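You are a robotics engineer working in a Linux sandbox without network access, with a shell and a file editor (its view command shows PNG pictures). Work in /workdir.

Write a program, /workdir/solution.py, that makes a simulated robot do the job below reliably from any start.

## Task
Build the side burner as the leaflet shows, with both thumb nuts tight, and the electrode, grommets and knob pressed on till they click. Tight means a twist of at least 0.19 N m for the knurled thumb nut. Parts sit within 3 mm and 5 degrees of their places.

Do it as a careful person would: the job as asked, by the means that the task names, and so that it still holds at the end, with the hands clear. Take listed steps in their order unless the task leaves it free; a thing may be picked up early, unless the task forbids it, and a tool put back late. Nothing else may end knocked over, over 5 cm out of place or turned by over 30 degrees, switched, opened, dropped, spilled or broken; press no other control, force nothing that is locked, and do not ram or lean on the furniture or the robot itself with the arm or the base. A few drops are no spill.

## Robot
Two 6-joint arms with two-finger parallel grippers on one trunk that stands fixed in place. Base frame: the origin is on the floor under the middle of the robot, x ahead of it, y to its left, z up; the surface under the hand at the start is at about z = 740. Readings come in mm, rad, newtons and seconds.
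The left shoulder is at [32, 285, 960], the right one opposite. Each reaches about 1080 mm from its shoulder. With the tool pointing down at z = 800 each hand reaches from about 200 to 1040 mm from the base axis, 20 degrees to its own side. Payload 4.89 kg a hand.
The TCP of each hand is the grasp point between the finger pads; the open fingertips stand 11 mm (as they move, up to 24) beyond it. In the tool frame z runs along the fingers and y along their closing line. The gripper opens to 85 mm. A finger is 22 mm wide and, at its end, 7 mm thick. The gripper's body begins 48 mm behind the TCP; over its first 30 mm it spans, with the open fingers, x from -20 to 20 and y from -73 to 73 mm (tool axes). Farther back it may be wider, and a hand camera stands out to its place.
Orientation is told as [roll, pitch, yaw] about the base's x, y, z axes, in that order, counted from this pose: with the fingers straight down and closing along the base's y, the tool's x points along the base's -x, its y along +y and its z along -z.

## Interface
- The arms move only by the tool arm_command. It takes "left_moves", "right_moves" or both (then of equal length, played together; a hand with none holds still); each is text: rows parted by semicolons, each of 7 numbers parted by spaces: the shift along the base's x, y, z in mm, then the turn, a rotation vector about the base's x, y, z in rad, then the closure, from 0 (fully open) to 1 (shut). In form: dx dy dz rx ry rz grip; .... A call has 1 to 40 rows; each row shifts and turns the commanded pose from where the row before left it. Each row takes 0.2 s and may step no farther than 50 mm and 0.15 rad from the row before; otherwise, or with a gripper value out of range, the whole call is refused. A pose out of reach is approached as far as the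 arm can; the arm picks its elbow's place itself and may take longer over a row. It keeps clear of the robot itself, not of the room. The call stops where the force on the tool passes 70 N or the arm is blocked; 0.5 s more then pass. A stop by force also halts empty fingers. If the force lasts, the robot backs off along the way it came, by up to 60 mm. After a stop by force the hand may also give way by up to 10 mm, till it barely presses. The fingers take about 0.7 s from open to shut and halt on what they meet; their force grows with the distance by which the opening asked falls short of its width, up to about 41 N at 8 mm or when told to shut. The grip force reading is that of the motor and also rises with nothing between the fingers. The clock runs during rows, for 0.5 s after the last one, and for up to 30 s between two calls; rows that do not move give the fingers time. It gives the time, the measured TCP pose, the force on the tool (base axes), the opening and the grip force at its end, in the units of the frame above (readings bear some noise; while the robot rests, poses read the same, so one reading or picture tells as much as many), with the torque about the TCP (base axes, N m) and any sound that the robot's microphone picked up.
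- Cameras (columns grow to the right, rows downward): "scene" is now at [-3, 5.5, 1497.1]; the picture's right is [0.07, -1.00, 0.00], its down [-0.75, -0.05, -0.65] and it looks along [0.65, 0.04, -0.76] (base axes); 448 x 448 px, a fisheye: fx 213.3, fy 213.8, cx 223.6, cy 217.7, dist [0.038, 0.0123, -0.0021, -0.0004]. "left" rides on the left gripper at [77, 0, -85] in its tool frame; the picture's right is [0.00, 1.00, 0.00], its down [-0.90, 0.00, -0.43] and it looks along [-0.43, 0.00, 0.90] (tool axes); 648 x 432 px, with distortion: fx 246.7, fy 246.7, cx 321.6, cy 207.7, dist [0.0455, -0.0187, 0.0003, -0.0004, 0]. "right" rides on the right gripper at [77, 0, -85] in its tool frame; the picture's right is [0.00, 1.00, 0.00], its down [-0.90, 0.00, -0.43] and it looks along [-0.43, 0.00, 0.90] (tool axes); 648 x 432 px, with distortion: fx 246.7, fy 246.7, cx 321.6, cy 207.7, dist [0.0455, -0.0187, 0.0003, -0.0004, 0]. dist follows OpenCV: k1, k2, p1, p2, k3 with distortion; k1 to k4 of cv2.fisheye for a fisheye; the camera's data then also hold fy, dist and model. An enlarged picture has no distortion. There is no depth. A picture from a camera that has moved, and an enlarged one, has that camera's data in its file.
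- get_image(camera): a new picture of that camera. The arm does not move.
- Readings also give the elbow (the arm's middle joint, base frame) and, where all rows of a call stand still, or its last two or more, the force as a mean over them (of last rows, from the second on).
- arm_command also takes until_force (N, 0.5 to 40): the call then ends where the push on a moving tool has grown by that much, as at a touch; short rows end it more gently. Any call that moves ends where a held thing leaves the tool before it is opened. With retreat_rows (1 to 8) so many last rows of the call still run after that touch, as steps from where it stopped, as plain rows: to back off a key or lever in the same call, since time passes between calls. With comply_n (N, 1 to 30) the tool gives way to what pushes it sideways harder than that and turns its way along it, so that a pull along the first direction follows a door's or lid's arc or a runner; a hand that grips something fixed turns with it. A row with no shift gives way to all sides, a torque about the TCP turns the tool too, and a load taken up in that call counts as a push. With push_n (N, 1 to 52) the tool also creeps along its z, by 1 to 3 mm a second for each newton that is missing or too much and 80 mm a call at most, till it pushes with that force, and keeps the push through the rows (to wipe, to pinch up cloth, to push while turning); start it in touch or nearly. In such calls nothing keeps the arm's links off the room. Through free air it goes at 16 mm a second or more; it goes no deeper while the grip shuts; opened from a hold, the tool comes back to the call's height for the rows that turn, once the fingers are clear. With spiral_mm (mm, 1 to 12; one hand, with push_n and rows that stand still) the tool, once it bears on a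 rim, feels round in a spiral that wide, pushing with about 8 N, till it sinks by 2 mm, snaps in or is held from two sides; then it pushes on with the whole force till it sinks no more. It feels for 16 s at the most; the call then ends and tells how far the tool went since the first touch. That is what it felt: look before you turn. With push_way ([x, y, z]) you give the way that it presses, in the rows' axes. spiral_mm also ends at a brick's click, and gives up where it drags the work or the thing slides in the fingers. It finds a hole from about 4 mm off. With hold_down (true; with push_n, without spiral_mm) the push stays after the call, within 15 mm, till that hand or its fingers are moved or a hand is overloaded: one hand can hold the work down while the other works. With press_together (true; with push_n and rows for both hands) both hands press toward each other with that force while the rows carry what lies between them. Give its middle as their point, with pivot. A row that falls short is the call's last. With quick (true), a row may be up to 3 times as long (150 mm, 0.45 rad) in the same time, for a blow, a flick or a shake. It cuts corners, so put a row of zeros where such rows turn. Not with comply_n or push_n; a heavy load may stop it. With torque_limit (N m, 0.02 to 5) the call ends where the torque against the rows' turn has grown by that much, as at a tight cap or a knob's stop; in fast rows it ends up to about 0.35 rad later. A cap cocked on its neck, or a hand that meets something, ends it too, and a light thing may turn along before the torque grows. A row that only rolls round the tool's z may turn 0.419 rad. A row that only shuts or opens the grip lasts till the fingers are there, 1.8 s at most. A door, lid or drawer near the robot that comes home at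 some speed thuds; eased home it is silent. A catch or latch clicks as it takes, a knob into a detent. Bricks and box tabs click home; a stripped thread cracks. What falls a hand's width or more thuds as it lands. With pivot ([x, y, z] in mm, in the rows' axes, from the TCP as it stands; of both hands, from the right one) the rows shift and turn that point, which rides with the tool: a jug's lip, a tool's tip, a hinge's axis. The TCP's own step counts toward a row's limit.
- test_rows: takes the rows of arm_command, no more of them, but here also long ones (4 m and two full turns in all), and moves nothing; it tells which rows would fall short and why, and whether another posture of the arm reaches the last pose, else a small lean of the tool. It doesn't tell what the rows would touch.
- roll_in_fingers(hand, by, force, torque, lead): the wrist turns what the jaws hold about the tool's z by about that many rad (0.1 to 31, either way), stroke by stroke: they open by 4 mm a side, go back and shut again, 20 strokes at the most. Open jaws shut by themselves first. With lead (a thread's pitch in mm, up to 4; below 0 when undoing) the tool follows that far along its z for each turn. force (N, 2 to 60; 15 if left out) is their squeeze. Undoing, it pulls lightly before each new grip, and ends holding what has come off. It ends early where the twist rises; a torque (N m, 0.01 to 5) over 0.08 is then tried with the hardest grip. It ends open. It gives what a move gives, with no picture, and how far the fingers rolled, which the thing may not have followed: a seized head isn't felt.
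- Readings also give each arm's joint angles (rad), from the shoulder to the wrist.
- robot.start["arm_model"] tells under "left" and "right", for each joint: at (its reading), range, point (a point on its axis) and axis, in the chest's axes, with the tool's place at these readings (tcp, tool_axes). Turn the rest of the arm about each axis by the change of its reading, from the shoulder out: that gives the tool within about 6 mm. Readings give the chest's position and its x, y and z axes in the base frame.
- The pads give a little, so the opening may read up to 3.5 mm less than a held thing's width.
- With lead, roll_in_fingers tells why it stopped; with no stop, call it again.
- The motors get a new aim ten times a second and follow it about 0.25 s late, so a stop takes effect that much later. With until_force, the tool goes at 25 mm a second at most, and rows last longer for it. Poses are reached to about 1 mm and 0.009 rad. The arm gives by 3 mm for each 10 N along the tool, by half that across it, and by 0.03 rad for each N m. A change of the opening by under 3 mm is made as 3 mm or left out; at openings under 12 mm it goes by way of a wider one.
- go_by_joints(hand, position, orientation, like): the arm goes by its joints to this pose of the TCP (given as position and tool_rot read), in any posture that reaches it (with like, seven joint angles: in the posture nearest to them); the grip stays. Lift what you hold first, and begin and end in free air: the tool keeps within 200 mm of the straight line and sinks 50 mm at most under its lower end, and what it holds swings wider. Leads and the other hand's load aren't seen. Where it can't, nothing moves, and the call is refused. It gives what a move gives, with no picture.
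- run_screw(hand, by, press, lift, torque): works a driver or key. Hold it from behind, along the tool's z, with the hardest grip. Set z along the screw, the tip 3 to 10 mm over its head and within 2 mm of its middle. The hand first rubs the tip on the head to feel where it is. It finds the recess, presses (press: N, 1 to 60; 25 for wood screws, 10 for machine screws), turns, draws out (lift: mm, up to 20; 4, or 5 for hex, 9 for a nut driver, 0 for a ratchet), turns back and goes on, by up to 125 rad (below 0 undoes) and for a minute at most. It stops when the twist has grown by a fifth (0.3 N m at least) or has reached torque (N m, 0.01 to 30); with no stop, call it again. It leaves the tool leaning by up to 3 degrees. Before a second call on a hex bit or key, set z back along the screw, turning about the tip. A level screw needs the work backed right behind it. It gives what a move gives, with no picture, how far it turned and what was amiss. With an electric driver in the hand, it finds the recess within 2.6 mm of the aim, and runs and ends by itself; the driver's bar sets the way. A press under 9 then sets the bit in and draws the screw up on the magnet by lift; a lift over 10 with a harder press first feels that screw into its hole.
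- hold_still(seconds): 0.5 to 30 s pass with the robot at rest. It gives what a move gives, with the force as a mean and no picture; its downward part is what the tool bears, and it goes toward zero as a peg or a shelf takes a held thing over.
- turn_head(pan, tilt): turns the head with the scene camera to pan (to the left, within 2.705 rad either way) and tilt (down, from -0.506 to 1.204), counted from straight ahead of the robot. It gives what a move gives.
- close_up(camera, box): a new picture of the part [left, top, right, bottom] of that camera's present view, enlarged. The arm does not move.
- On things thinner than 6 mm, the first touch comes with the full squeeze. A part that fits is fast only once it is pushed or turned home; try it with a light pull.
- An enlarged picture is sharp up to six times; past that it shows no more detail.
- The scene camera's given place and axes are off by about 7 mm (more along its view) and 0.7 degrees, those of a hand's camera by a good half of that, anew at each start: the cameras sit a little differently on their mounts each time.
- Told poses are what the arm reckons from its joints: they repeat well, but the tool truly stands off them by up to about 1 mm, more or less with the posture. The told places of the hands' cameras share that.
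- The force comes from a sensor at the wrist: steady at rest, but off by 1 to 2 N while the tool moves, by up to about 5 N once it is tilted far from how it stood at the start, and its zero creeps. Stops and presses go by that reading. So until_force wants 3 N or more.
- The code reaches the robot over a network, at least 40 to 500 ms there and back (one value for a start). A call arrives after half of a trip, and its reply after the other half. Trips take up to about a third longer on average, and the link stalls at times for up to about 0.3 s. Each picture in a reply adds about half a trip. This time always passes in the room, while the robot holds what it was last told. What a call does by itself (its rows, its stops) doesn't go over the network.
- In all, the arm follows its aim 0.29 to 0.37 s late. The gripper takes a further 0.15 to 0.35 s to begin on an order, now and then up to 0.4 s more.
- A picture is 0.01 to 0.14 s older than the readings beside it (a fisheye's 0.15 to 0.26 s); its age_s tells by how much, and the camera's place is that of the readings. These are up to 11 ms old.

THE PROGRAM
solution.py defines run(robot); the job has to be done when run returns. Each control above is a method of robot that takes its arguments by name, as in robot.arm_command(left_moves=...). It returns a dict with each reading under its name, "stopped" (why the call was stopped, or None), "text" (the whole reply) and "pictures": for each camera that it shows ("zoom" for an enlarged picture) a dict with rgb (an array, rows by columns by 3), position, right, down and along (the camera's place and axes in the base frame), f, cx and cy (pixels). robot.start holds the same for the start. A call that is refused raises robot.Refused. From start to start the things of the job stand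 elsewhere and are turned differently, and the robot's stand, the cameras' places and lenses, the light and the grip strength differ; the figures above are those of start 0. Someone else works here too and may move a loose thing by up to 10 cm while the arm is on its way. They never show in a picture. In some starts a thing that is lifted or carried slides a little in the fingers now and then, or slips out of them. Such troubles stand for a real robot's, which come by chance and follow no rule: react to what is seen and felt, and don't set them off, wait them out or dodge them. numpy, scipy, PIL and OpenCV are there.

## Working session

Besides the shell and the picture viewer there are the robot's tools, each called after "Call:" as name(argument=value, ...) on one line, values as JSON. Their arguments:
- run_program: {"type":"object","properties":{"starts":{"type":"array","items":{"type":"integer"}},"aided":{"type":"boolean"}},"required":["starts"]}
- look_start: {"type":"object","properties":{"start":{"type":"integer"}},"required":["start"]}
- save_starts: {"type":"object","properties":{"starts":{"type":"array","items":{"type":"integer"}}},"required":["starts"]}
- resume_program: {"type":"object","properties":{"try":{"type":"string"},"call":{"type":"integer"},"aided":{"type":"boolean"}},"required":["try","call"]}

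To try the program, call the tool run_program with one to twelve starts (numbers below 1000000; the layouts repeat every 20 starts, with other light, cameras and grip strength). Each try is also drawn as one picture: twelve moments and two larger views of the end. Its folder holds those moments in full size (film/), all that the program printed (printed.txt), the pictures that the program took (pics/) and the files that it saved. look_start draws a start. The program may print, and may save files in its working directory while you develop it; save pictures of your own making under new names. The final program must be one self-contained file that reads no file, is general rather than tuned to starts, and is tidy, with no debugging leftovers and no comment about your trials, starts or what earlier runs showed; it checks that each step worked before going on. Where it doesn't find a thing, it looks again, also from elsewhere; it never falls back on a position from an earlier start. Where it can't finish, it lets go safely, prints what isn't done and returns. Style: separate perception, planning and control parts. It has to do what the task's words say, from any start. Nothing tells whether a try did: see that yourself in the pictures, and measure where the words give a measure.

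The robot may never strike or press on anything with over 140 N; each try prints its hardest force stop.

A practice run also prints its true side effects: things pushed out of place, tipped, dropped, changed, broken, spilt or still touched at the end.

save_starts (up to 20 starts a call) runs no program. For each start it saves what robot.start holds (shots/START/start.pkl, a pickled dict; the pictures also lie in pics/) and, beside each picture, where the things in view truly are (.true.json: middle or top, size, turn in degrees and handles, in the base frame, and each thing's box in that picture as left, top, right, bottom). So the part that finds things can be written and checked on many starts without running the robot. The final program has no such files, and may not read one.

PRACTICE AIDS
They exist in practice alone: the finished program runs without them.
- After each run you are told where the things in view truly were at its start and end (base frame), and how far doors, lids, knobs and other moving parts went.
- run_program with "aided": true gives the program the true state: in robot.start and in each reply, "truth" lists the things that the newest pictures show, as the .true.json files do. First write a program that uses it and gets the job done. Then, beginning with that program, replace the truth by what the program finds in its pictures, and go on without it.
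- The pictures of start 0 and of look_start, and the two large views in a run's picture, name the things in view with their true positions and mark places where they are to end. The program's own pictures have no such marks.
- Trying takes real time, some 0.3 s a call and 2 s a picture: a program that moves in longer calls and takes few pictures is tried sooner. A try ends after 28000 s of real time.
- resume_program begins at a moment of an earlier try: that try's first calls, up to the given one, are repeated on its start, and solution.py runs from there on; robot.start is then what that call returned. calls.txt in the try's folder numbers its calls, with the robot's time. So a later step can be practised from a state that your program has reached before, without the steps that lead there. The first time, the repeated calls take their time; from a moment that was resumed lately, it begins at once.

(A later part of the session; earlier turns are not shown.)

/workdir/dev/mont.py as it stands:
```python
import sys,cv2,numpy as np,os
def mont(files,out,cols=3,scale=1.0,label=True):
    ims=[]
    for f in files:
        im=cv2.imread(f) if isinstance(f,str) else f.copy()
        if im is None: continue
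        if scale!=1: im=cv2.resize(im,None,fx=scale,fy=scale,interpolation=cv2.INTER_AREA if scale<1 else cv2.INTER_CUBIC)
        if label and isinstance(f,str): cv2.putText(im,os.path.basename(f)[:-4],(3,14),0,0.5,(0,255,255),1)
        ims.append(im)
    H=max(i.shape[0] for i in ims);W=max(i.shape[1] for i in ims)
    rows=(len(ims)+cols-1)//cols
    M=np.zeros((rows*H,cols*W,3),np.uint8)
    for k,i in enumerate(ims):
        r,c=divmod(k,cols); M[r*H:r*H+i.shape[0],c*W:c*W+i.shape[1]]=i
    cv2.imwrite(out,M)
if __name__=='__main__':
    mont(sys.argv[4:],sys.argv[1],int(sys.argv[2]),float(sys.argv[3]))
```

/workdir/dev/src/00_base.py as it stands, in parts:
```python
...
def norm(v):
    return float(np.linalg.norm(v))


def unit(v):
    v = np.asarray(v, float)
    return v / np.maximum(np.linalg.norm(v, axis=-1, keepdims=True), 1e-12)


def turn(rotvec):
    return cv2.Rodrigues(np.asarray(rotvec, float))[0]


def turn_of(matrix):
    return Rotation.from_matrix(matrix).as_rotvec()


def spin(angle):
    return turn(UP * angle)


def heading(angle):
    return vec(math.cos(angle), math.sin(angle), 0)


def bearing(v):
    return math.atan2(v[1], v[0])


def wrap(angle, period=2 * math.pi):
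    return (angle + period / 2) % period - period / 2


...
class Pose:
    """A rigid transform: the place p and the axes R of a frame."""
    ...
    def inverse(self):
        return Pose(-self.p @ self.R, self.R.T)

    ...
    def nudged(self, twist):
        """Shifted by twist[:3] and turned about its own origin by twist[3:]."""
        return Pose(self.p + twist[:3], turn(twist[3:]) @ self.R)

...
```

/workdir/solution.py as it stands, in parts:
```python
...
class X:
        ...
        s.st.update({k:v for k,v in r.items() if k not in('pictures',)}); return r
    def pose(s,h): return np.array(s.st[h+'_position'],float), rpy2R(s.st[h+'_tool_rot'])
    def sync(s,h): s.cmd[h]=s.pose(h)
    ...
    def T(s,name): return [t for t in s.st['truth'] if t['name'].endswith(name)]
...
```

View /workdir/pics/m.png

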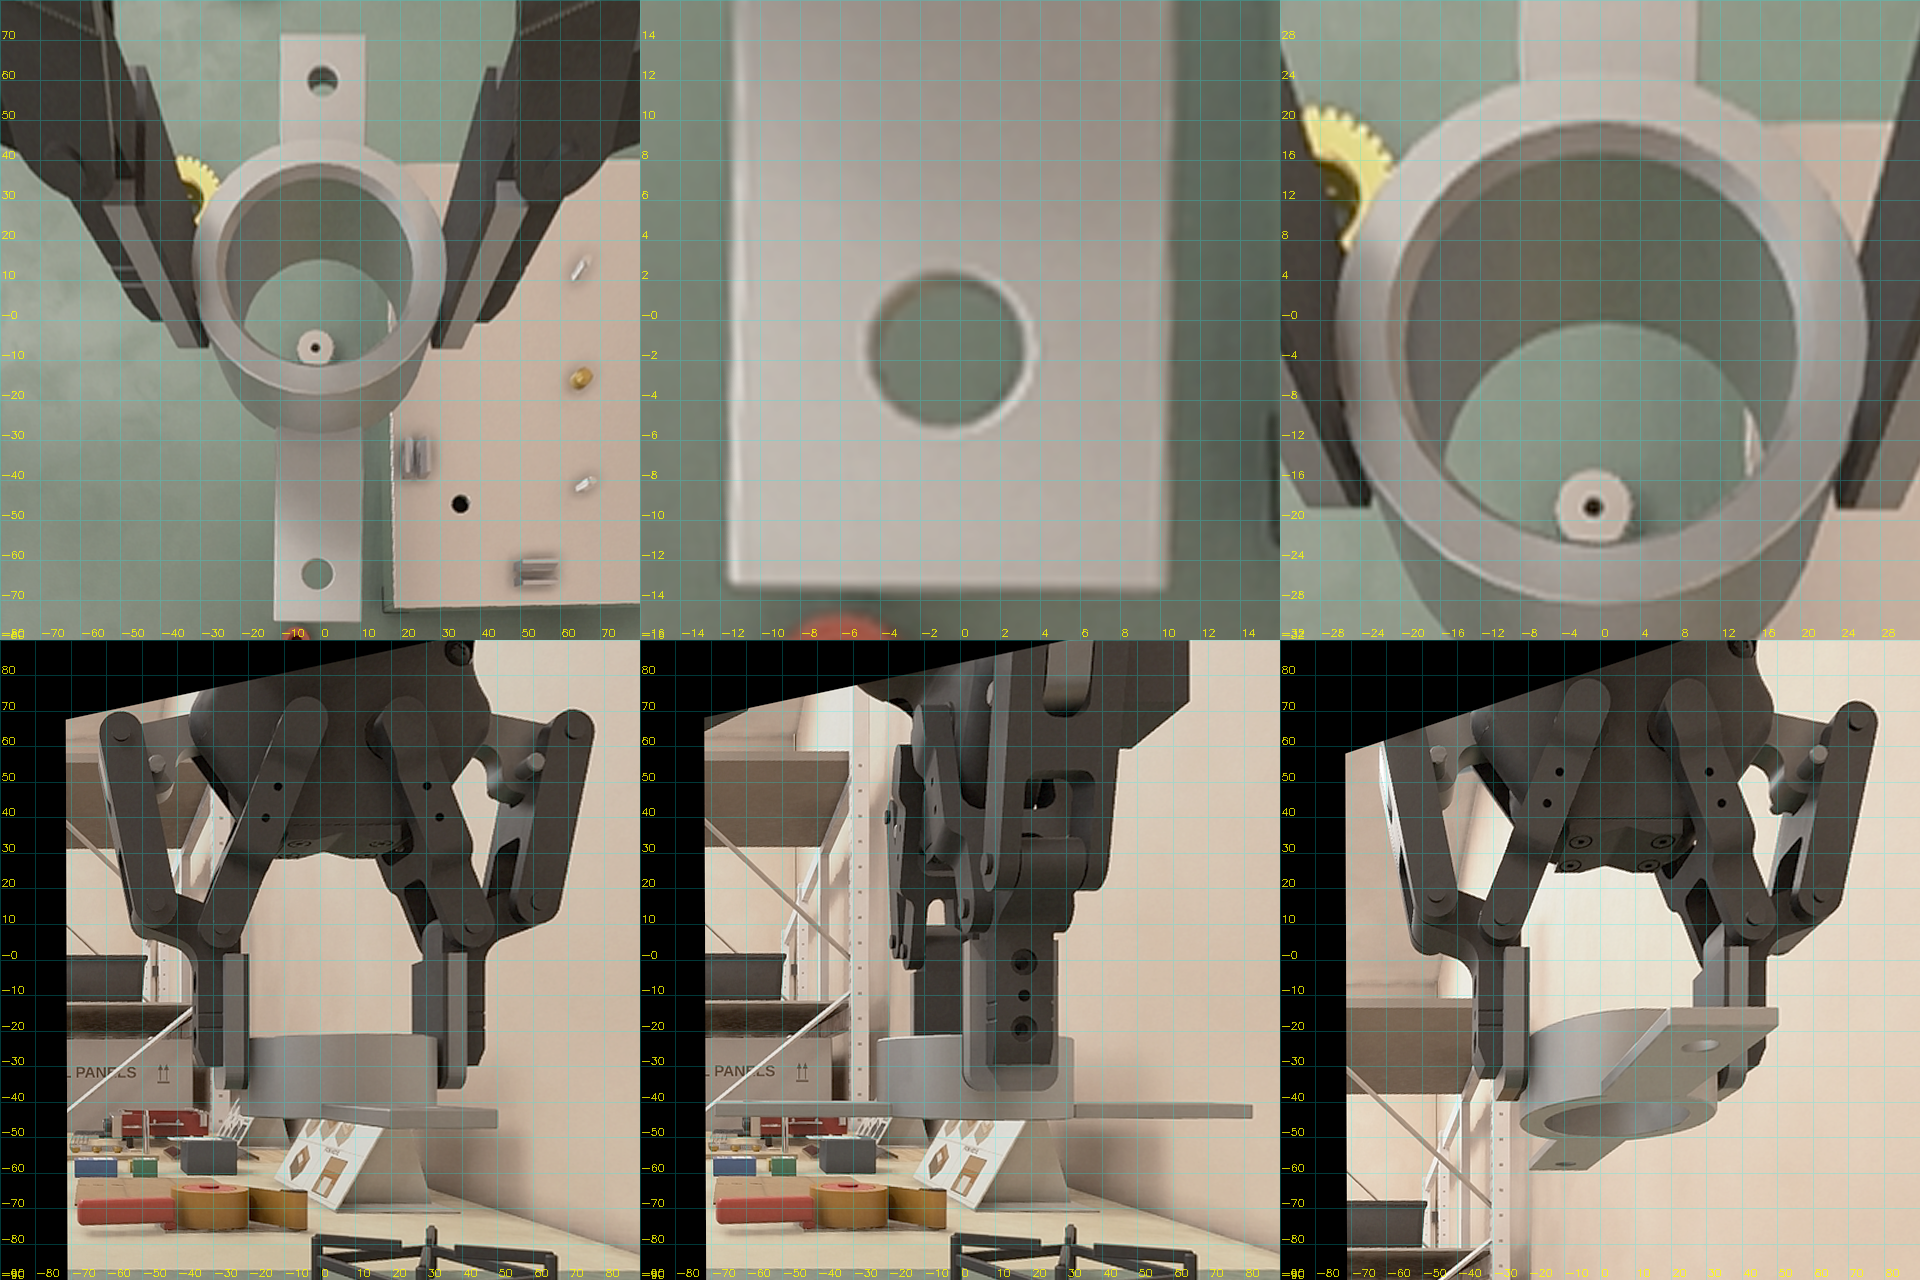

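```bash
cd /workdir/dev/src && cat > 10_shapes.py <<'EOF'

# ======================================================================================
# Shapes
# ======================================================================================

class Block:
    """A box from low to high in a frame of its own."""

    def __init__(self, low, high, frame=None):
        self.low, self.high = np.minimum(low, high).astype(float), np.maximum(low, high).astype(float)
        self.frame = frame or Pose()

    def corners(self):
        return self.frame(list(itertools.product(*zip(self.low, self.high))))

    def edges(self, eye, pitch):
        points, tangents = [], []
        for k in range(3):
            i, j = (k + 1) % 3, (k + 2) % 3
            count = int((self.high[k] - self.low[k]) / pitch)
            for a, b in itertools.product((self.low[i], self.high[i]), (self.low[j], self.high[j])):
                line = np.zeros((count, 3))
                line[:, i], line[:, j] = a, b
                line[:, k] = np.linspace(self.low[k], self.high[k], count + 2)[1:-1]
                points.append(line)
                tangents.append(np.tile(self.frame.R[:, k], (count, 1)))
        return self.frame(np.vstack(points)), np.vstack(tangents)

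    def hides(self, points, eye, margin=-0.15):
        start = self.frame.local(points)
        way = self.frame.local(eye) - start
        way = np.where(np.abs(way) < 1e-9, 1e-9, way)
        a, b = (self.low - margin - start) / way, (self.high + margin - start) / way
        enter, leave = np.minimum(a, b).max(-1), np.maximum(a, b).min(-1)
        return (enter < leave) & (leave > 0) & (enter < 1)

    def distance(self, points):
        local = self.frame.local(points)
        out = np.maximum(self.low - local, local - self.high)
        return np.linalg.norm(np.maximum(out, 0), axis=-1) + np.minimum(out.max(-1), 0)

    def skin(self, pitch):
        axes = [np.linspace(a, b, int(math.ceil((b - a) / pitch)) + 1) for a, b in zip(self.low, self.high)]
        grid = np.stack(np.meshgrid(*axes, indexing="ij"), -1).reshape(-1, 3)
        return self.frame(grid[((grid == self.low) | (grid == self.high)).any(1)])


class Lathe:
    """A turned solid about a vertical axis: (radius, height) corners of its outside and of its bore."""

    def __init__(self, outside, bore=(), at=(0, 0, 0)):
        self.outside, self.bore = np.array(outside, float), np.array(bore, float).reshape(-1, 2)
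        self.at = np.array(at, float)

    def _circles(self, corners, pitch):
        points, tangents = [], []
        for radius, height in corners:
            angle = np.linspace(0, 2 * math.pi, max(10, int(2 * math.pi * radius / pitch)), endpoint=False)
            cos, sin = np.cos(angle), np.sin(angle)
            points.append(np.c_[radius * cos, radius * sin, 0 * cos + height])
            tangents.append(np.c_[-sin, cos, 0 * cos])
        return points, tangents

    def edges(self, eye, pitch):
        points, tangents = self._circles(np.vstack([self.outside, self.bore]), pitch)
        eye = eye - self.at
        for (r0, z0), (r1, z1) in zip(self.outside, self.outside[1:]):
            if z1 - z0 < 2:
                continue
            cosine = (r0 + (r1 - r0) * (eye[2] - z0) / (z1 - z0)) / max(norm(eye[:2]), 1e-6)
            if abs(cosine) < 1:
                part = np.linspace(0, 1, int((z1 - z0) / pitch) + 3)[1:-1, None]
                for side in (-1, 1):
                    out = heading(bearing(eye) + side * math.acos(cosine))
                    low, high = out * r0 + UP * z0, out * r1 + UP * z1
                    points.append(low + part * (high - low))
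                    tangents.append(np.tile(unit(high - low), (len(part), 1)))
        return np.vstack(points) + self.at, np.vstack(tangents)

    def hides(self, points, eye):
        radius, low, high = self.outside[:, 0].max(), self.outside[0, 1], self.outside[-1, 1]
        start, way = points - self.at, unit(eye - points)
        nearest = -np.sum((start - UP * (low + high) / 2) * way, -1)
        span = math.hypot(radius, (high - low) / 2)
        along = np.maximum(nearest[:, None] + np.linspace(-span, span, 40), 0.3)
        along = np.c_[along, np.tile([0.6, 1.2], (len(points), 1))]
        probe = start[:, None] + along[..., None] * way[:, None]
        r, z = np.hypot(probe[..., 0], probe[..., 1]), probe[..., 2]
        solid = (z > low + 0.1) & (z < high - 0.1) & (r < np.interp(z, *self.outside.T[::-1]) - 0.12)
        if len(self.bore):
            solid &= r > np.interp(z, *self.bore.T[::-1], left=-1) + 0.12
        return solid.any(1)

    def skin(self, pitch):
        outline = np.vstack([[0, self.outside[0, 1]], self.outside, [0, self.outside[-1, 1]]])
        rings = [np.linspace(a, b, int(norm(b - a) / pitch) + 1, endpoint=False)
                 for a, b in zip(outline, outline[1:])]
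        return np.vstack(self._circles(np.vstack(rings), pitch)[0]) + self.at


class Mark:
    """A closed outline on a surface, such as a hole's rim: seen, but hiding nothing."""

    def __init__(self, corners):
        self.corners = np.array(corners, float)

    @classmethod
    def circle(cls, middle, radius):
        return cls([middle + radius * heading(a) for a in np.linspace(0, 2 * math.pi, 24, endpoint=False)])

    def edges(self, eye, pitch):
        points, tangents = [], []
        for a, b in zip(self.corners, np.roll(self.corners, -1, 0)):
            count = max(1, int(norm(b - a) / pitch))
            points.append(a + (np.arange(count)[:, None] + 0.5) / count * (b - a))
            tangents.append(np.tile(unit(b - a), (count, 1)))
        return np.vstack(points), np.vstack(tangents)


class Shape:
    """Solids and marks in a thing's frame, whose z is up when the thing stands as it is built in."""

    def __init__(self, solids, marks=(), pitch=1.0, plain=False):
        self.solids, self.pitch = list(solids), pitch
        self.drawn = list(marks) if plain else self.solids + list(marks)
        self.skin = np.vstack([solid.skin(max(2.0, pitch)) for solid in self.solids])

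    def hides(self, points, eye):
        return np.any([solid.hides(points, eye) for solid in self.solids], 0)

    def edges(self, eye):
        """Points on the edges that can be seen from eye, and the edges' directions there."""
        points, tangents = map(np.vstack, zip(*[part.edges(eye, self.pitch) for part in self.drawn]))
        seen = ~self.hides(points, eye)
        return points[seen], tangents[seen]


def rectangle(low, high, z):
    return Mark([(low[0], low[1], z), (high[0], low[1], z), (high[0], high[1], z), (low[0], high[1], z)])


# The pan's frame lies in its top, at the gas jet; y runs to the wind guards' side.
TABLE_Z, PAN_HEIGHT, BOARD_HEIGHT = 740.0, 50.0, 14.0
STUDS = [vec(-62, 0, 0), vec(62, 0, 0)]
STUD_HEIGHT, STUD_PITCH = 12.0, 1.0
ELECTRODE_HOLE = vec(0, -44, 0)
GROMMET_HOLES = [vec(-70, -70, 0), vec(70, -70, 0), vec(70, 70, 0), vec(-70, 70, 0)]
STEM = vec(75, -117, 0)
GUARD_CORNER, GUARD_LEG, GUARD_HEIGHT = vec(112, 97, 0), 101.0, 55.0
CLIPS = [Block((side * x0, y0, 0), (side * x1, y1, 12)) for side in (-1, 1)
         for x0, x1, y0, y1 in ((105, 119, 20, 40), (35, 55, 90, 104))]
PAN = Shape(
    [Block((-130, -150, -PAN_HEIGHT), (130, 110, 0)), Block((-151, -96, -32), (-130, -84, -20)), *CLIPS,
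     Lathe([(4, 0), (4, 17)], at=STEM), *[Lathe([(3, 0), (3, STUD_HEIGHT)], at=stud) for stud in STUDS]],
    [rectangle((-130, -150), (130, 110), 0), Mark.circle(STEM + UP * 1.5, 11), Mark.circle(ELECTRODE_HOLE, 4.5),
     *[Mark.circle(hole, 5.5) for hole in GROMMET_HOLES]], pitch=5.0, plain=True)
BOARD = Shape(
    [Block((-125, -55, 0), (125, 55, BOARD_HEIGHT)),
     *[Lathe([(2.5, 0), (2.5, 12)], at=(x, 30, BOARD_HEIGHT)) for x in (-100, -40)]],
    [rectangle((-125, -55), (125, 55), BOARD_HEIGHT)], pitch=4.0, plain=True)

# Each part's frame has its origin in the middle of its underside (a guard's: under its corner).
BASE = Shape([Lathe([(27, 0), (27, 22)], [(20, 0), (20, 20.5), (21.5, 22)]),
              Block((24, -11, 0), (74, 11, 4)), Block((-74, -11, 0), (-24, 11, 4))],
             [Mark.circle(stud + UP * 4, 4) for stud in STUDS], pitch=2.0)
NUT = Shape([Lathe([(8, 0), (8, 4), (12.4, 4.01), (12.4, 14.6)], [(3.2, 0), (3.2, 14.6)])])
ELECTRODE = Shape([Lathe([(3, 0), (4, 1), (4, 9), (6, 9.01), (6, 31.5), (4.5, 33)]), Lathe([(1, 33), (1, 40)])])
GROMMET = Shape([Lathe([(4, 0), (5, 1), (5, 7), (9, 7.01), (9, 19)], [(3.7, 10), (3.7, 17.5), (5.2, 19)])])
RING = Shape([Lathe([(19, 0), (19, 6), (28.4, 6.01), (28.4, 18)], [(15, 0), (15, 16.5), (16.5, 18)])], pitch=2.0)
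CAP = Shape([Lathe([(14, 0), (14, 6), (29, 6.01), (29, 13), (27, 15)])], pitch=2.0)
KNOB = Shape([Lathe([(19, 0), (19, 3.5), (17, 6), (16, 24.5), (14, 26.5)])],
             [rectangle((-14, -1.3), (-1.5, 1.3), 27)], pitch=1.5)
SUPPORT = Shape(
    [solid for quarter in [Pose(R=spin(k * math.pi / 2)) for k in range(4)] for solid in (
        Lathe([(3.2, 0), (3.2, 7), (5.6, 7.01), (5.6, 52)], at=quarter(vec(70, 70, 0))),
        Block((-66, 67, 24), (66, 73, 35), quarter),
        Block((21, -2.5, 44), (100, 2.5, 55), quarter @ Pose(R=spin(math.pi / 4))))], pitch=3.0)
GUARD = Shape([Block((-0.75, -0.75, 0), (GUARD_LEG, 0.75, GUARD_HEIGHT)),
               Block((-0.75, -0.75, 0), (0.75, GUARD_LEG, GUARD_HEIGHT))], pitch=3.0)

# The gripper, in the tool's frame.
FULL_OPENING = 85.0
CAMERA_PLACE = vec(76.7, 0, -84.5)
CAMERA_AXES = turn(EY * -0.4446) @ spin(math.pi / 2)


def fingertip(opening):
    """How far the fingertips stand beyond the TCP."""
    return float(np.interp(opening, [0, 10, 25, 40, 55, 70, 85], [24.2, 24.5, 24.1, 22.7, 20.2, 16.7, 11.0]))


def finger_blocks(opening, closing_to=None):
    """The fingers and their links; with closing_to, the room that they sweep as they close."""
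    face, tip = opening / 2, fingertip(opening)
    pieces = [(11, face, face + 7, tip - 38, tip), (7.5, face + 7, face + 14, tip - 42, tip - 6),
              (19.5, face, face + 14, tip - 62, tip - 40), (13.5, face, face + 31, tip - 62, tip - 41),
              (20, 0, max(face + 33, 55), -78, tip - 62)]
    if closing_to is not None:
        pieces.append((11, closing_to / 2, closing_to / 2 + 7, tip - 38, fingertip(closing_to)))
    return [Block((-x, side * y0, z0), (x, side * y1, z1)) for x, y0, y1, z0, z1 in pieces for side in (-1, 1)]


BODY_BLOCKS = [Block((-39, -73, -150), (39, 73, -78)), Block((39, -30, -130), (102, 30, -72))]

EOF
cat > 20_view.py <<'EOF'

# ======================================================================================
# Perception: cameras and edges
# ======================================================================================

class View:
    """One picture of a hand's camera. mount is that camera's true pose in the frame of its told one."""

    def __init__(self, picture, opening, mount=None):
        u, _, vt = np.linalg.svd(np.array([picture["right"], picture["down"], picture["along"]], float).T)
        self.told = Pose(picture["position"], u @ vt)
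        self.tool = self.told @ Pose(CAMERA_PLACE, CAMERA_AXES).inverse()
        self.camera = self.told @ (mount or Pose())
        self.focal = vec(picture["f"], picture.get("fy", picture["f"]))
        self.middle = vec(picture["cx"], picture["cy"]) - 0.5
        self.distortion = np.array(picture.get("dist", np.zeros(5)), float)
        self.rgb = np.asarray(picture["rgb"])[..., :3]
        self.size = vec(*self.rgb.shape[1::-1])
        self.logs = np.log(cv2.GaussianBlur(self.rgb.astype(np.float32), (0, 0), 0.8) + 12)
        self.fingers = finger_blocks(opening)

    @property
    def eye(self):
        return self.camera.p

    def project(self, points, camera=None):
        local = (camera or self.camera).local(points)
        depth = np.maximum(local[..., 2], 1e-3)
        x, y = np.clip(local[..., 0] / depth, -1.9, 1.9), np.clip(local[..., 1] / depth, -1.3, 1.3)
        k1, k2, p1, p2, k3 = self.distortion
        r2 = x * x + y * y
        stretch = 1 + r2 * (k1 + r2 * (k2 + r2 * k3))
        bent = np.stack([x * stretch + 2 * p1 * x * y + p2 * (r2 + 2 * x * x),
                         y * stretch + p1 * (r2 + 2 * y * y) + 2 * p2 * x * y], -1)
        return np.where(local[..., 2:] > 1, bent * self.focal + self.middle, -1e4)

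    def rays(self, pixels):
        matrix = np.array([[self.focal[0], 0, self.middle[0]], [0, self.focal[1], self.middle[1]], [0, 0, 1]])
        flat = cv2.undistortPoints(np.array(pixels, float).reshape(-1, 1, 2), matrix, self.distortion)[:, 0]
        return unit(np.c_[flat, np.ones(len(flat))] @ self.camera.R.T).reshape(np.shape(pixels)[:-1] + (3,))

    def at_height(self, pixels, z):
        rays = self.rays(pixels)
        return self.eye + rays * (z - self.eye[2]) / np.minimum(rays[..., 2:], -1e-3)

    def pixel_size(self, points):
        return np.maximum(self.camera.local(points)[..., 2], 1) / self.focal[0]

    def inside(self, pixels, border=2):
        return ((pixels >= border) & (pixels < self.size - 1 - border)).all(-1)

    def behind_fingers(self, points, margin=1.0):
        local, eye = self.tool.local(points), self.tool.local(self.eye)
        return np.any([block.hides(local, eye, margin) for block in self.fingers], 0)

    def free_pixels(self, margin=3.0):
        """A mask of the pixels that the gripper doesn't cover."""
        mask = np.ones(self.rgb.shape[:2], np.uint8)
        for block in self.fingers:
            skin = Block(block.low - margin, block.high + margin).skin(12)
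            pixels = self.project(self.tool(skin))
            pixels = pixels[pixels[:, 0] > -1e4]
            cv2.fillConvexPoly(mask, cv2.convexHull(np.round(pixels).astype(np.int32)), 0)
        return mask

    def sample(self, image, pixels):
        flat = np.asarray(pixels, np.float32).reshape(-1, pixels.shape[-2], 2)
        found = cv2.remap(image, flat, None, cv2.INTER_LINEAR, borderMode=cv2.BORDER_REPLICATE)
        return found.reshape(pixels.shape[:-1] + image.shape[2:])


class Plan:
    """A level grid of points, onto which pictures are redrawn as if from straight above."""

    def __init__(self, low, high, z, cell):
        self.low, self.cell, self.z = np.array(low[:2], float), cell, z
        x, y = np.meshgrid(np.arange(low[0], high[0], cell), np.arange(low[1], high[1], cell))
        self.points = np.stack([x, y, np.full_like(x, z)], -1)

    def draw(self, view, image):
        """The redrawn image, and where it holds anything."""
        pixels = view.project(self.points)
        free = view.sample(view.free_pixels() * np.uint8(255), pixels) > 250
        return view.sample(image, pixels), view.inside(pixels) & free

    def place(self, cells):
        cells = np.asarray(cells, float)
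        return np.concatenate([self.low + cells * self.cell, np.full(cells.shape[:-1] + (1,), self.z)], -1)

    def cells(self, points):
        return (np.asarray(points)[..., :2] - self.low) / self.cell


class EdgeMatch:
    """The picture's edges that lie next to a shape's visible edges, within reach mm."""

    def __init__(self, view, shape, pose, reach, others=()):
        points, tangents = shape.edges(pose.local(view.eye))
        world = pose(points)
        keep = view.inside(view.project(world)) & ~view.behind_fingers(world)
        for other_shape, other_pose in others:
            if keep.any():
                keep[keep] = ~other_shape.hides(other_pose.local(world[keep]), other_pose.local(view.eye))
        self.view, self.points, world = view, points[keep], world[keep]
        self.scale = view.pixel_size(world)
        pixels = view.project(world)
        self.normal = unit(view.project(pose(self.points + 0.2 * tangents[keep])) - pixels)[:, ::-1] * (1, -1)
        self.target, self.weight = pixels, np.zeros(len(pixels))
        if len(pixels):
            self._search(pixels, max(1.5, reach / float(np.median(self.scale))))

    def _search(self, pixels, reach):
        step = max(0.5, reach / 24)
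        offsets = step * np.arange(-math.ceil(reach / step) - 3, math.ceil(reach / step) + 4)
        across = pixels[:, None] + offsets[:, None] * self.normal[:, None]
        along = (self.normal[:, ::-1] * (1, -1))[:, None]
        colour = sum(self.view.sample(self.view.logs, across + k * along) for k in (-1.5, 0, 1.5)) / 3
        change = np.linalg.norm(colour[:, 4:] - colour[:, :-4], axis=-1)
        offsets = offsets[2:-2]
        peak = (change[:, 1:-1] >= change[:, :-2]) & (change[:, 1:-1] > change[:, 2:])
        strength = change ** 2 / (change ** 2 + 0.15 ** 2)
        best = 1 + np.argmax(peak * (change ** 0.7 * np.exp(-(offsets / reach) ** 2))[:, 1:-1], 1)
        rows = np.arange(len(pixels))
        before, here, after = (change[rows, best + k] for k in (-1, 0, 1))
        fraction = np.clip(0.5 * (before - after) / np.minimum(before - 2 * here + after, -1e-9), -1, 1)
        self.target = pixels + (offsets[best] + fraction * step)[:, None] * self.normal
        self.weight = strength[rows, best] * peak[rows, best - 1]

    def gaps(self, pose, camera=None):
        return np.sum((self.view.project(pose(self.points), camera) - self.target) * self.normal, -1) * self.scale


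def settle(gaps_of, weight, count, spread, stiffness):
    """The count parameters that close the gaps best, ignoring gaps much wider than spread."""
    values, step = np.zeros(count), 1e-3
    gaps = gaps_of(values)
    slopes = np.stack([(gaps_of(step * one) - gaps) / step for one in np.eye(count)], 1)
    for _ in range(5):
        trust = weight / (1 + ((gaps + slopes @ values) / spread) ** 2) ** 2
        weighted = slopes.T * trust
        values = np.linalg.solve(weighted @ slopes + np.diag(stiffness * np.ones(count)), -weighted @ gaps)
    return values


def freedoms(shifts=(), turns=(), size=20.0):
    """Columns of twists: shifts along and turns about the given axes, the turns scaled to move size by 1 mm."""
    return np.array([[*axis, 0, 0, 0] for axis in shifts] + [[0, 0, 0, *(axis / size)] for axis in turns]).T


def fit_pose(shape, pose, views, free, reaches=(3, 2, 1.2, 0.8, 0.6), others=()):
    """Moves the shape, as free allows, onto the pictures' edges. Gives its pose and how well it fits (0 to 1)."""
    support = 0.0
    for reach in reaches:
        matches = [EdgeMatch(view, shape, pose, reach, others) for view in views]
        weight = np.concatenate([match.weight for match in matches])
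        if weight.sum() < 4:
            return pose, 0.0

        def gaps_of(values):
            moved = pose.nudged(free @ values)
            return np.concatenate([match.gaps(moved) for match in matches])

        values = settle(gaps_of, weight, free.shape[1], reach * 0.7, 0.05)
        slack = np.maximum(0.35, 0.7 * np.concatenate([match.scale for match in matches]))
        support = float(np.mean(weight * np.exp(-0.5 * (gaps_of(values) / slack) ** 2)))
        pose = pose.nudged(free @ values)
    return pose, support


LEVEL = freedoms((EX, EY), (UP,), 80.0)


def spot_pan(view):
    """The pan's rough pose, from the pattern of its dark holes; None where that isn't seen."""
    plan = Plan(view.eye - 520, view.eye + 520, TABLE_Z + PAN_HEIGHT, 1.5)
    bright, valid = plan.draw(view, view.logs.mean(2))
    around = cv2.morphologyEx(bright, cv2.MORPH_CLOSE, cv2.getStructuringElement(cv2.MORPH_ELLIPSE, (21, 21)))
    dark = (around - bright > 0.45) & valid
    _, _, stats, middles = cv2.connectedComponentsWithStats(dark.astype(np.uint8))
    width, height, area = (stats[:, 2:] * (plan.cell, plan.cell, plan.cell ** 2)).T
    spots = plan.place(middles[(area > 20) & (np.maximum(width, height) < 34) & (area > 0.45 * width * height)])
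    pattern = np.array([*GROMMET_HOLES, ELECTRODE_HOLE, STEM])
    best, best_score = None, 3.3
    for (i, j), (a, b) in itertools.product(itertools.permutations(range(4), 2), itertools.combinations(spots, 2)):
        if abs(norm(b - a) / norm(pattern[j] - pattern[i]) - 1) > 0.06:
            continue
        axes = spin(bearing(b - a) - bearing(pattern[j] - pattern[i]))
        pose = Pose((a + b) / 2 - axes @ (pattern[i] + pattern[j]) / 2, axes)
        miss = np.linalg.norm(pose(pattern)[:, None] - spots, axis=-1).min(1)
        hits = np.exp(-0.5 * (miss / 6) ** 2)
        if hits.sum() > best_score and hits[4:].max() > 0.5:
            best, best_score = pose, hits.sum()
    return best


def calibrate(views, pan):
    """Finds the camera's true mount and the pan's pose from views of the bare pan with the hand turned."""
    mount = Pose()
    for view in views:
        seen = spot_pan(view)
        view.start = seen if seen is not None and norm(seen.p - pan.p) < 30 else pan
    matches = []
    for view in views:
        own, _ = fit_pose(PAN, view.start, [view], LEVEL, (6, 4))
        own, _ = fit_pose(PAN, own, [view], freedoms(np.eye(3), np.eye(3), 100.0), (5, 3, 2, 1.2))
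        matches.append(EdgeMatch(view, PAN, own, 1.2))
    camera_free, pan_free = freedoms(np.eye(3), np.eye(3), 200.0), freedoms(np.eye(3), (UP,), 100.0)
    for spread in (20, 5, 1, 0.5, 0.4):
        weight = np.concatenate([match.weight for match in matches] + [[20.0]])

        def gaps_of(values):
            moved, pose = mount.nudged(camera_free @ values[:6]), pan.nudged(pan_free @ values[6:])
            height = 0.1 * (pose.p[2] - TABLE_Z - PAN_HEIGHT)
            return np.concatenate([match.gaps(pose, match.view.told @ moved) for match in matches] + [[height]])

        values = settle(gaps_of, weight, 10, spread, 1e-3)
        support = float(np.mean(weight[:-1] * np.exp(-0.5 * (gaps_of(values)[:-1] / 0.5) ** 2)))
        mount, pan = mount.nudged(camera_free @ values[:6]), pan.nudged(pan_free @ values[6:])
        for view in views:
            view.camera = view.told @ mount
        if spread <= 1:
            matches = [EdgeMatch(view, PAN, pan, 1.0) for view in views]
    return mount, pan, support

EOF
cd /workdir/dev; cat > build.py <<'EOF'
import glob,sys
def source(extra=()):
    return ''.join(open(f).read() for f in sorted(glob.glob('/workdir/dev/src/*.py')))+''.join('\n'+open(f).read() for f in extra)
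if __name__=='__main__':
    open('/workdir/solution.py','w').write(source(sys.argv[1:]).rstrip('\n')+'\n')
EOF
cat > S.py <<'EOF'
import build as _b, glob as _g
for _f in sorted(_g.glob('/workdir/dev/src/*.py')): exec(compile(open(_f).read(),_f,'exec'))
import pickle, json, time
from mont import mont
np.set_printoptions(precision=3,suppress=True,linewidth=200)
def overlay(view,items,scale=1):
    im=cv2.resize(view.rgb[...,::-1].copy(),None,fx=scale,fy=scale,interpolation=cv2.INTER_CUBIC)
    for shape,pose in items:
        pts,_=shape.edges(pose.local(view.eye)); w=pose(pts)
        if len(w)==0: continue
        hid=view.behind_fingers(w)
        for (u,v),h in zip((view.project(w)+.5)*scale-.5,hid):
            if -5<u<5000 and -5<v<5000: cv2.circle(im,(int(round(u*16)),int(round(v*16))),12,(255,0,255) if h else (0,255,255),-1,cv2.LINE_AA,4)
    return im
EOF
cat > t1.py <<'EOF'
from S import *
for s in range(20):
    st=pickle.load(open(f'../shots/{s}/start.pkl','rb'))
    t=[t for t in json.load(open(f'../shots/{s}/pics/000_scene.true.json'))['things'] if t['name'].endswith('pan')][0]
    true=Pose(t['centre'],spin(np.radians(t['yaw'])))(vec(7.5,20,0))
    o=[]
    for h in ['left','right']:
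        v=View(st['pictures'][h],85); t0=time.time(); p=spot_pan(v)
        o.append(None if p is None else ((p.p-true)[:2].round(0),round(np.degrees(wrap(p.yaw-np.radians(t['yaw']))),1),round(time.time()-t0,2)))
    print(s,o)
log=pickle.load(open('../runs/006_start0/log.pkl','rb'))
for sel in [[0,2,4,6,14,16,18,20],[0,4,6,14],[0,4,16],[2,8,14]]:
    views=[View(log[i][2],85) for i in sel]
    pan=Pose((708,108,790),spin(1.59))
    t0=time.time(); m,p,s=calibrate(views,pan); print(m.p,turn_of(m.R)*1000,p.p,np.degrees(p.yaw),s,time.time()-t0)
    if len(sel)>5:
        ims=[overlay(v,[(PAN,p)]) for v in views]
        for im,v in zip(ims,views): im[v.free_pixels()==0]//=2; im[v.free_pixels()==0,0]+=80
        mont(ims[:6],'../pics/m.png',3)
        for v in views:
            M=EdgeMatch(v,PAN,p,1.2); g=M.gaps(p); P=M.points
            sg=np.sign(np.sum((v.project(p(P*1.01))-v.project(p(P)))*M.normal,1))
            print([ (round(float(np.median((-g*sg)[k])),2) if k.sum()>4 else None) for k in [P[:,0]==130,P[:,0]==-130,P[:,1]==110,P[:,1]==-150]], v.tool.p, turn_of(v.tool.R@TOOL_DOWN))
EOF
python3 t1.py
```

```text
0 [(array([-1.,  1.]), np.float64(0.1), 0.13), (array([4., 3.]), np.float64(-0.1), 0.08)]
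1 [(array([-4.,  2.]), np.float64(-0.0), 0.11), (array([ 1., -3.]), np.float64(0.2), 0.08)]
2 [(array([2., 6.]), np.float64(0.3), 0.08), (array([-2., -5.]), np.float64(0.2), 0.07)]
3 [(array([-1.,  0.]), np.float64(0.3), 0.09), (array([-4., -6.]), np.float64(-0.0), 0.08)]
4 [(array([-2.,  9.]), np.float64(0.6), 0.08), (array([ 9., 10.]), np.float64(-0.3), 0.07)]
5 [(array([-3., -4.]), np.float64(-0.1), 0.07), None]
6 [(array([-4.,  1.]), np.float64(-0.2), 0.07), (array([ 4., -8.]), np.float64(0.3), 0.13)]
7 [(array([-1., -2.]), np.float64(0.3), 0.11), (array([-2., -4.]), np.float64(-0.1), 0.09)]
8 [(array([ 3., -2.]), np.float64(0.1), 0.07), (array([-3., -1.]), np.float64(-0.0), 0.1)]
9 [(array([-0.,  0.]), np.float64(0.4), 0.1), (array([  3., -13.]), np.float64(0.4), 0.09)]
10 [(array([  1., -11.]), np.float64(-0.3), 0.09), None]
11 [(array([1., 3.]), np.float64(-0.6), 0.07), (array([-1., -2.]), np.float64(0.3), 0.08)]
12 [None, (array([-4., -1.]), np.float64(0.0), 0.07)]
13 [(array([-1.,  3.]), np.float64(-0.1), 0.11), (array([-1., -3.]), np.float64(-0.3), 0.08)]
14 [(array([-5.,  3.]), np.float64(0.2), 0.08), (array([4., 7.]), np.float64(0.2), 0.08)]
15 [(array([ 5., -4.]), np.float64(-0.1), 0.09), (array([ 2., 14.]), np.float64(0.1), 0.08)]
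16 [(array([ 1., -2.]), np.float64(0.6), 0.1), None]
17 [(array([ 1., -5.]), np.float64(0.2), 0.1), (array([ 6., -1.]), np.float64(0.4), 0.09)]
18 [(array([0., 5.]), np.float64(0.6), 0.08), (array([-2.,  9.]), np.float64(-0.1), 0.09)]
19 [(array([-13.,   5.]), np.float64(0.5), 0.07), (array([1., 6.]), np.float64(0.6), 0.08)]
[-2.183 -0.853 -0.186] [-3.3    4.691 -0.708] [708.127 107.856 789.953] 91.13699204118231 0.6028800661450426 1.0578269958496094
[-0.01, 0.01, None, -0.04] [771.468  98.243 890.161] [-0.    -0.001  0.001]
[0.12, -0.11, -0.14, -0.08] [753.67  142.441 890.394] [-0.003 -0.002  0.799]
[-0.14, None, 0.13, 0.01] [711.197 158.734 890.014] [0.006 0.001 1.571]
[-0.04, -0.11, 0.02, 0.11] [663.738 133.856 889.831] [-0.001  0.     2.502]
[-0.12, -0.09, None, 0.15] [812.851  99.736 879.367] [-0.004  0.373  0.003]
[0.02, -0.04, None, 0.08] [715.686  98.664 923.214] [ 0.001 -0.401 -0.001]
[0.22, 0.03, None, -0.08] [771.666  47.755 900.602] [0.4   0.001 0.001]
[0.02, 0.12, None, -0.11] [771.829 148.886 898.85 ] [-0.395 -0.001  0.002]
[-2.254 -1.107  0.56 ] [-3.197  4.793 -0.12 ] [708.075 107.851 789.146] 91.09858118187542 0.6632423084592828 0.495863676071167
[-2.726 -0.     0.049] [-1.206  7.523 -2.932] [708.119 107.772 790.102] 91.29261083181186 0.565876753011664 0.36052656173706055
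[-3.217 -1.102 -0.207] [-3.737  8.476 -3.139] [708.189 107.679 789.818] 91.31076515042707 0.6778067956592702 0.3607151508331299
```

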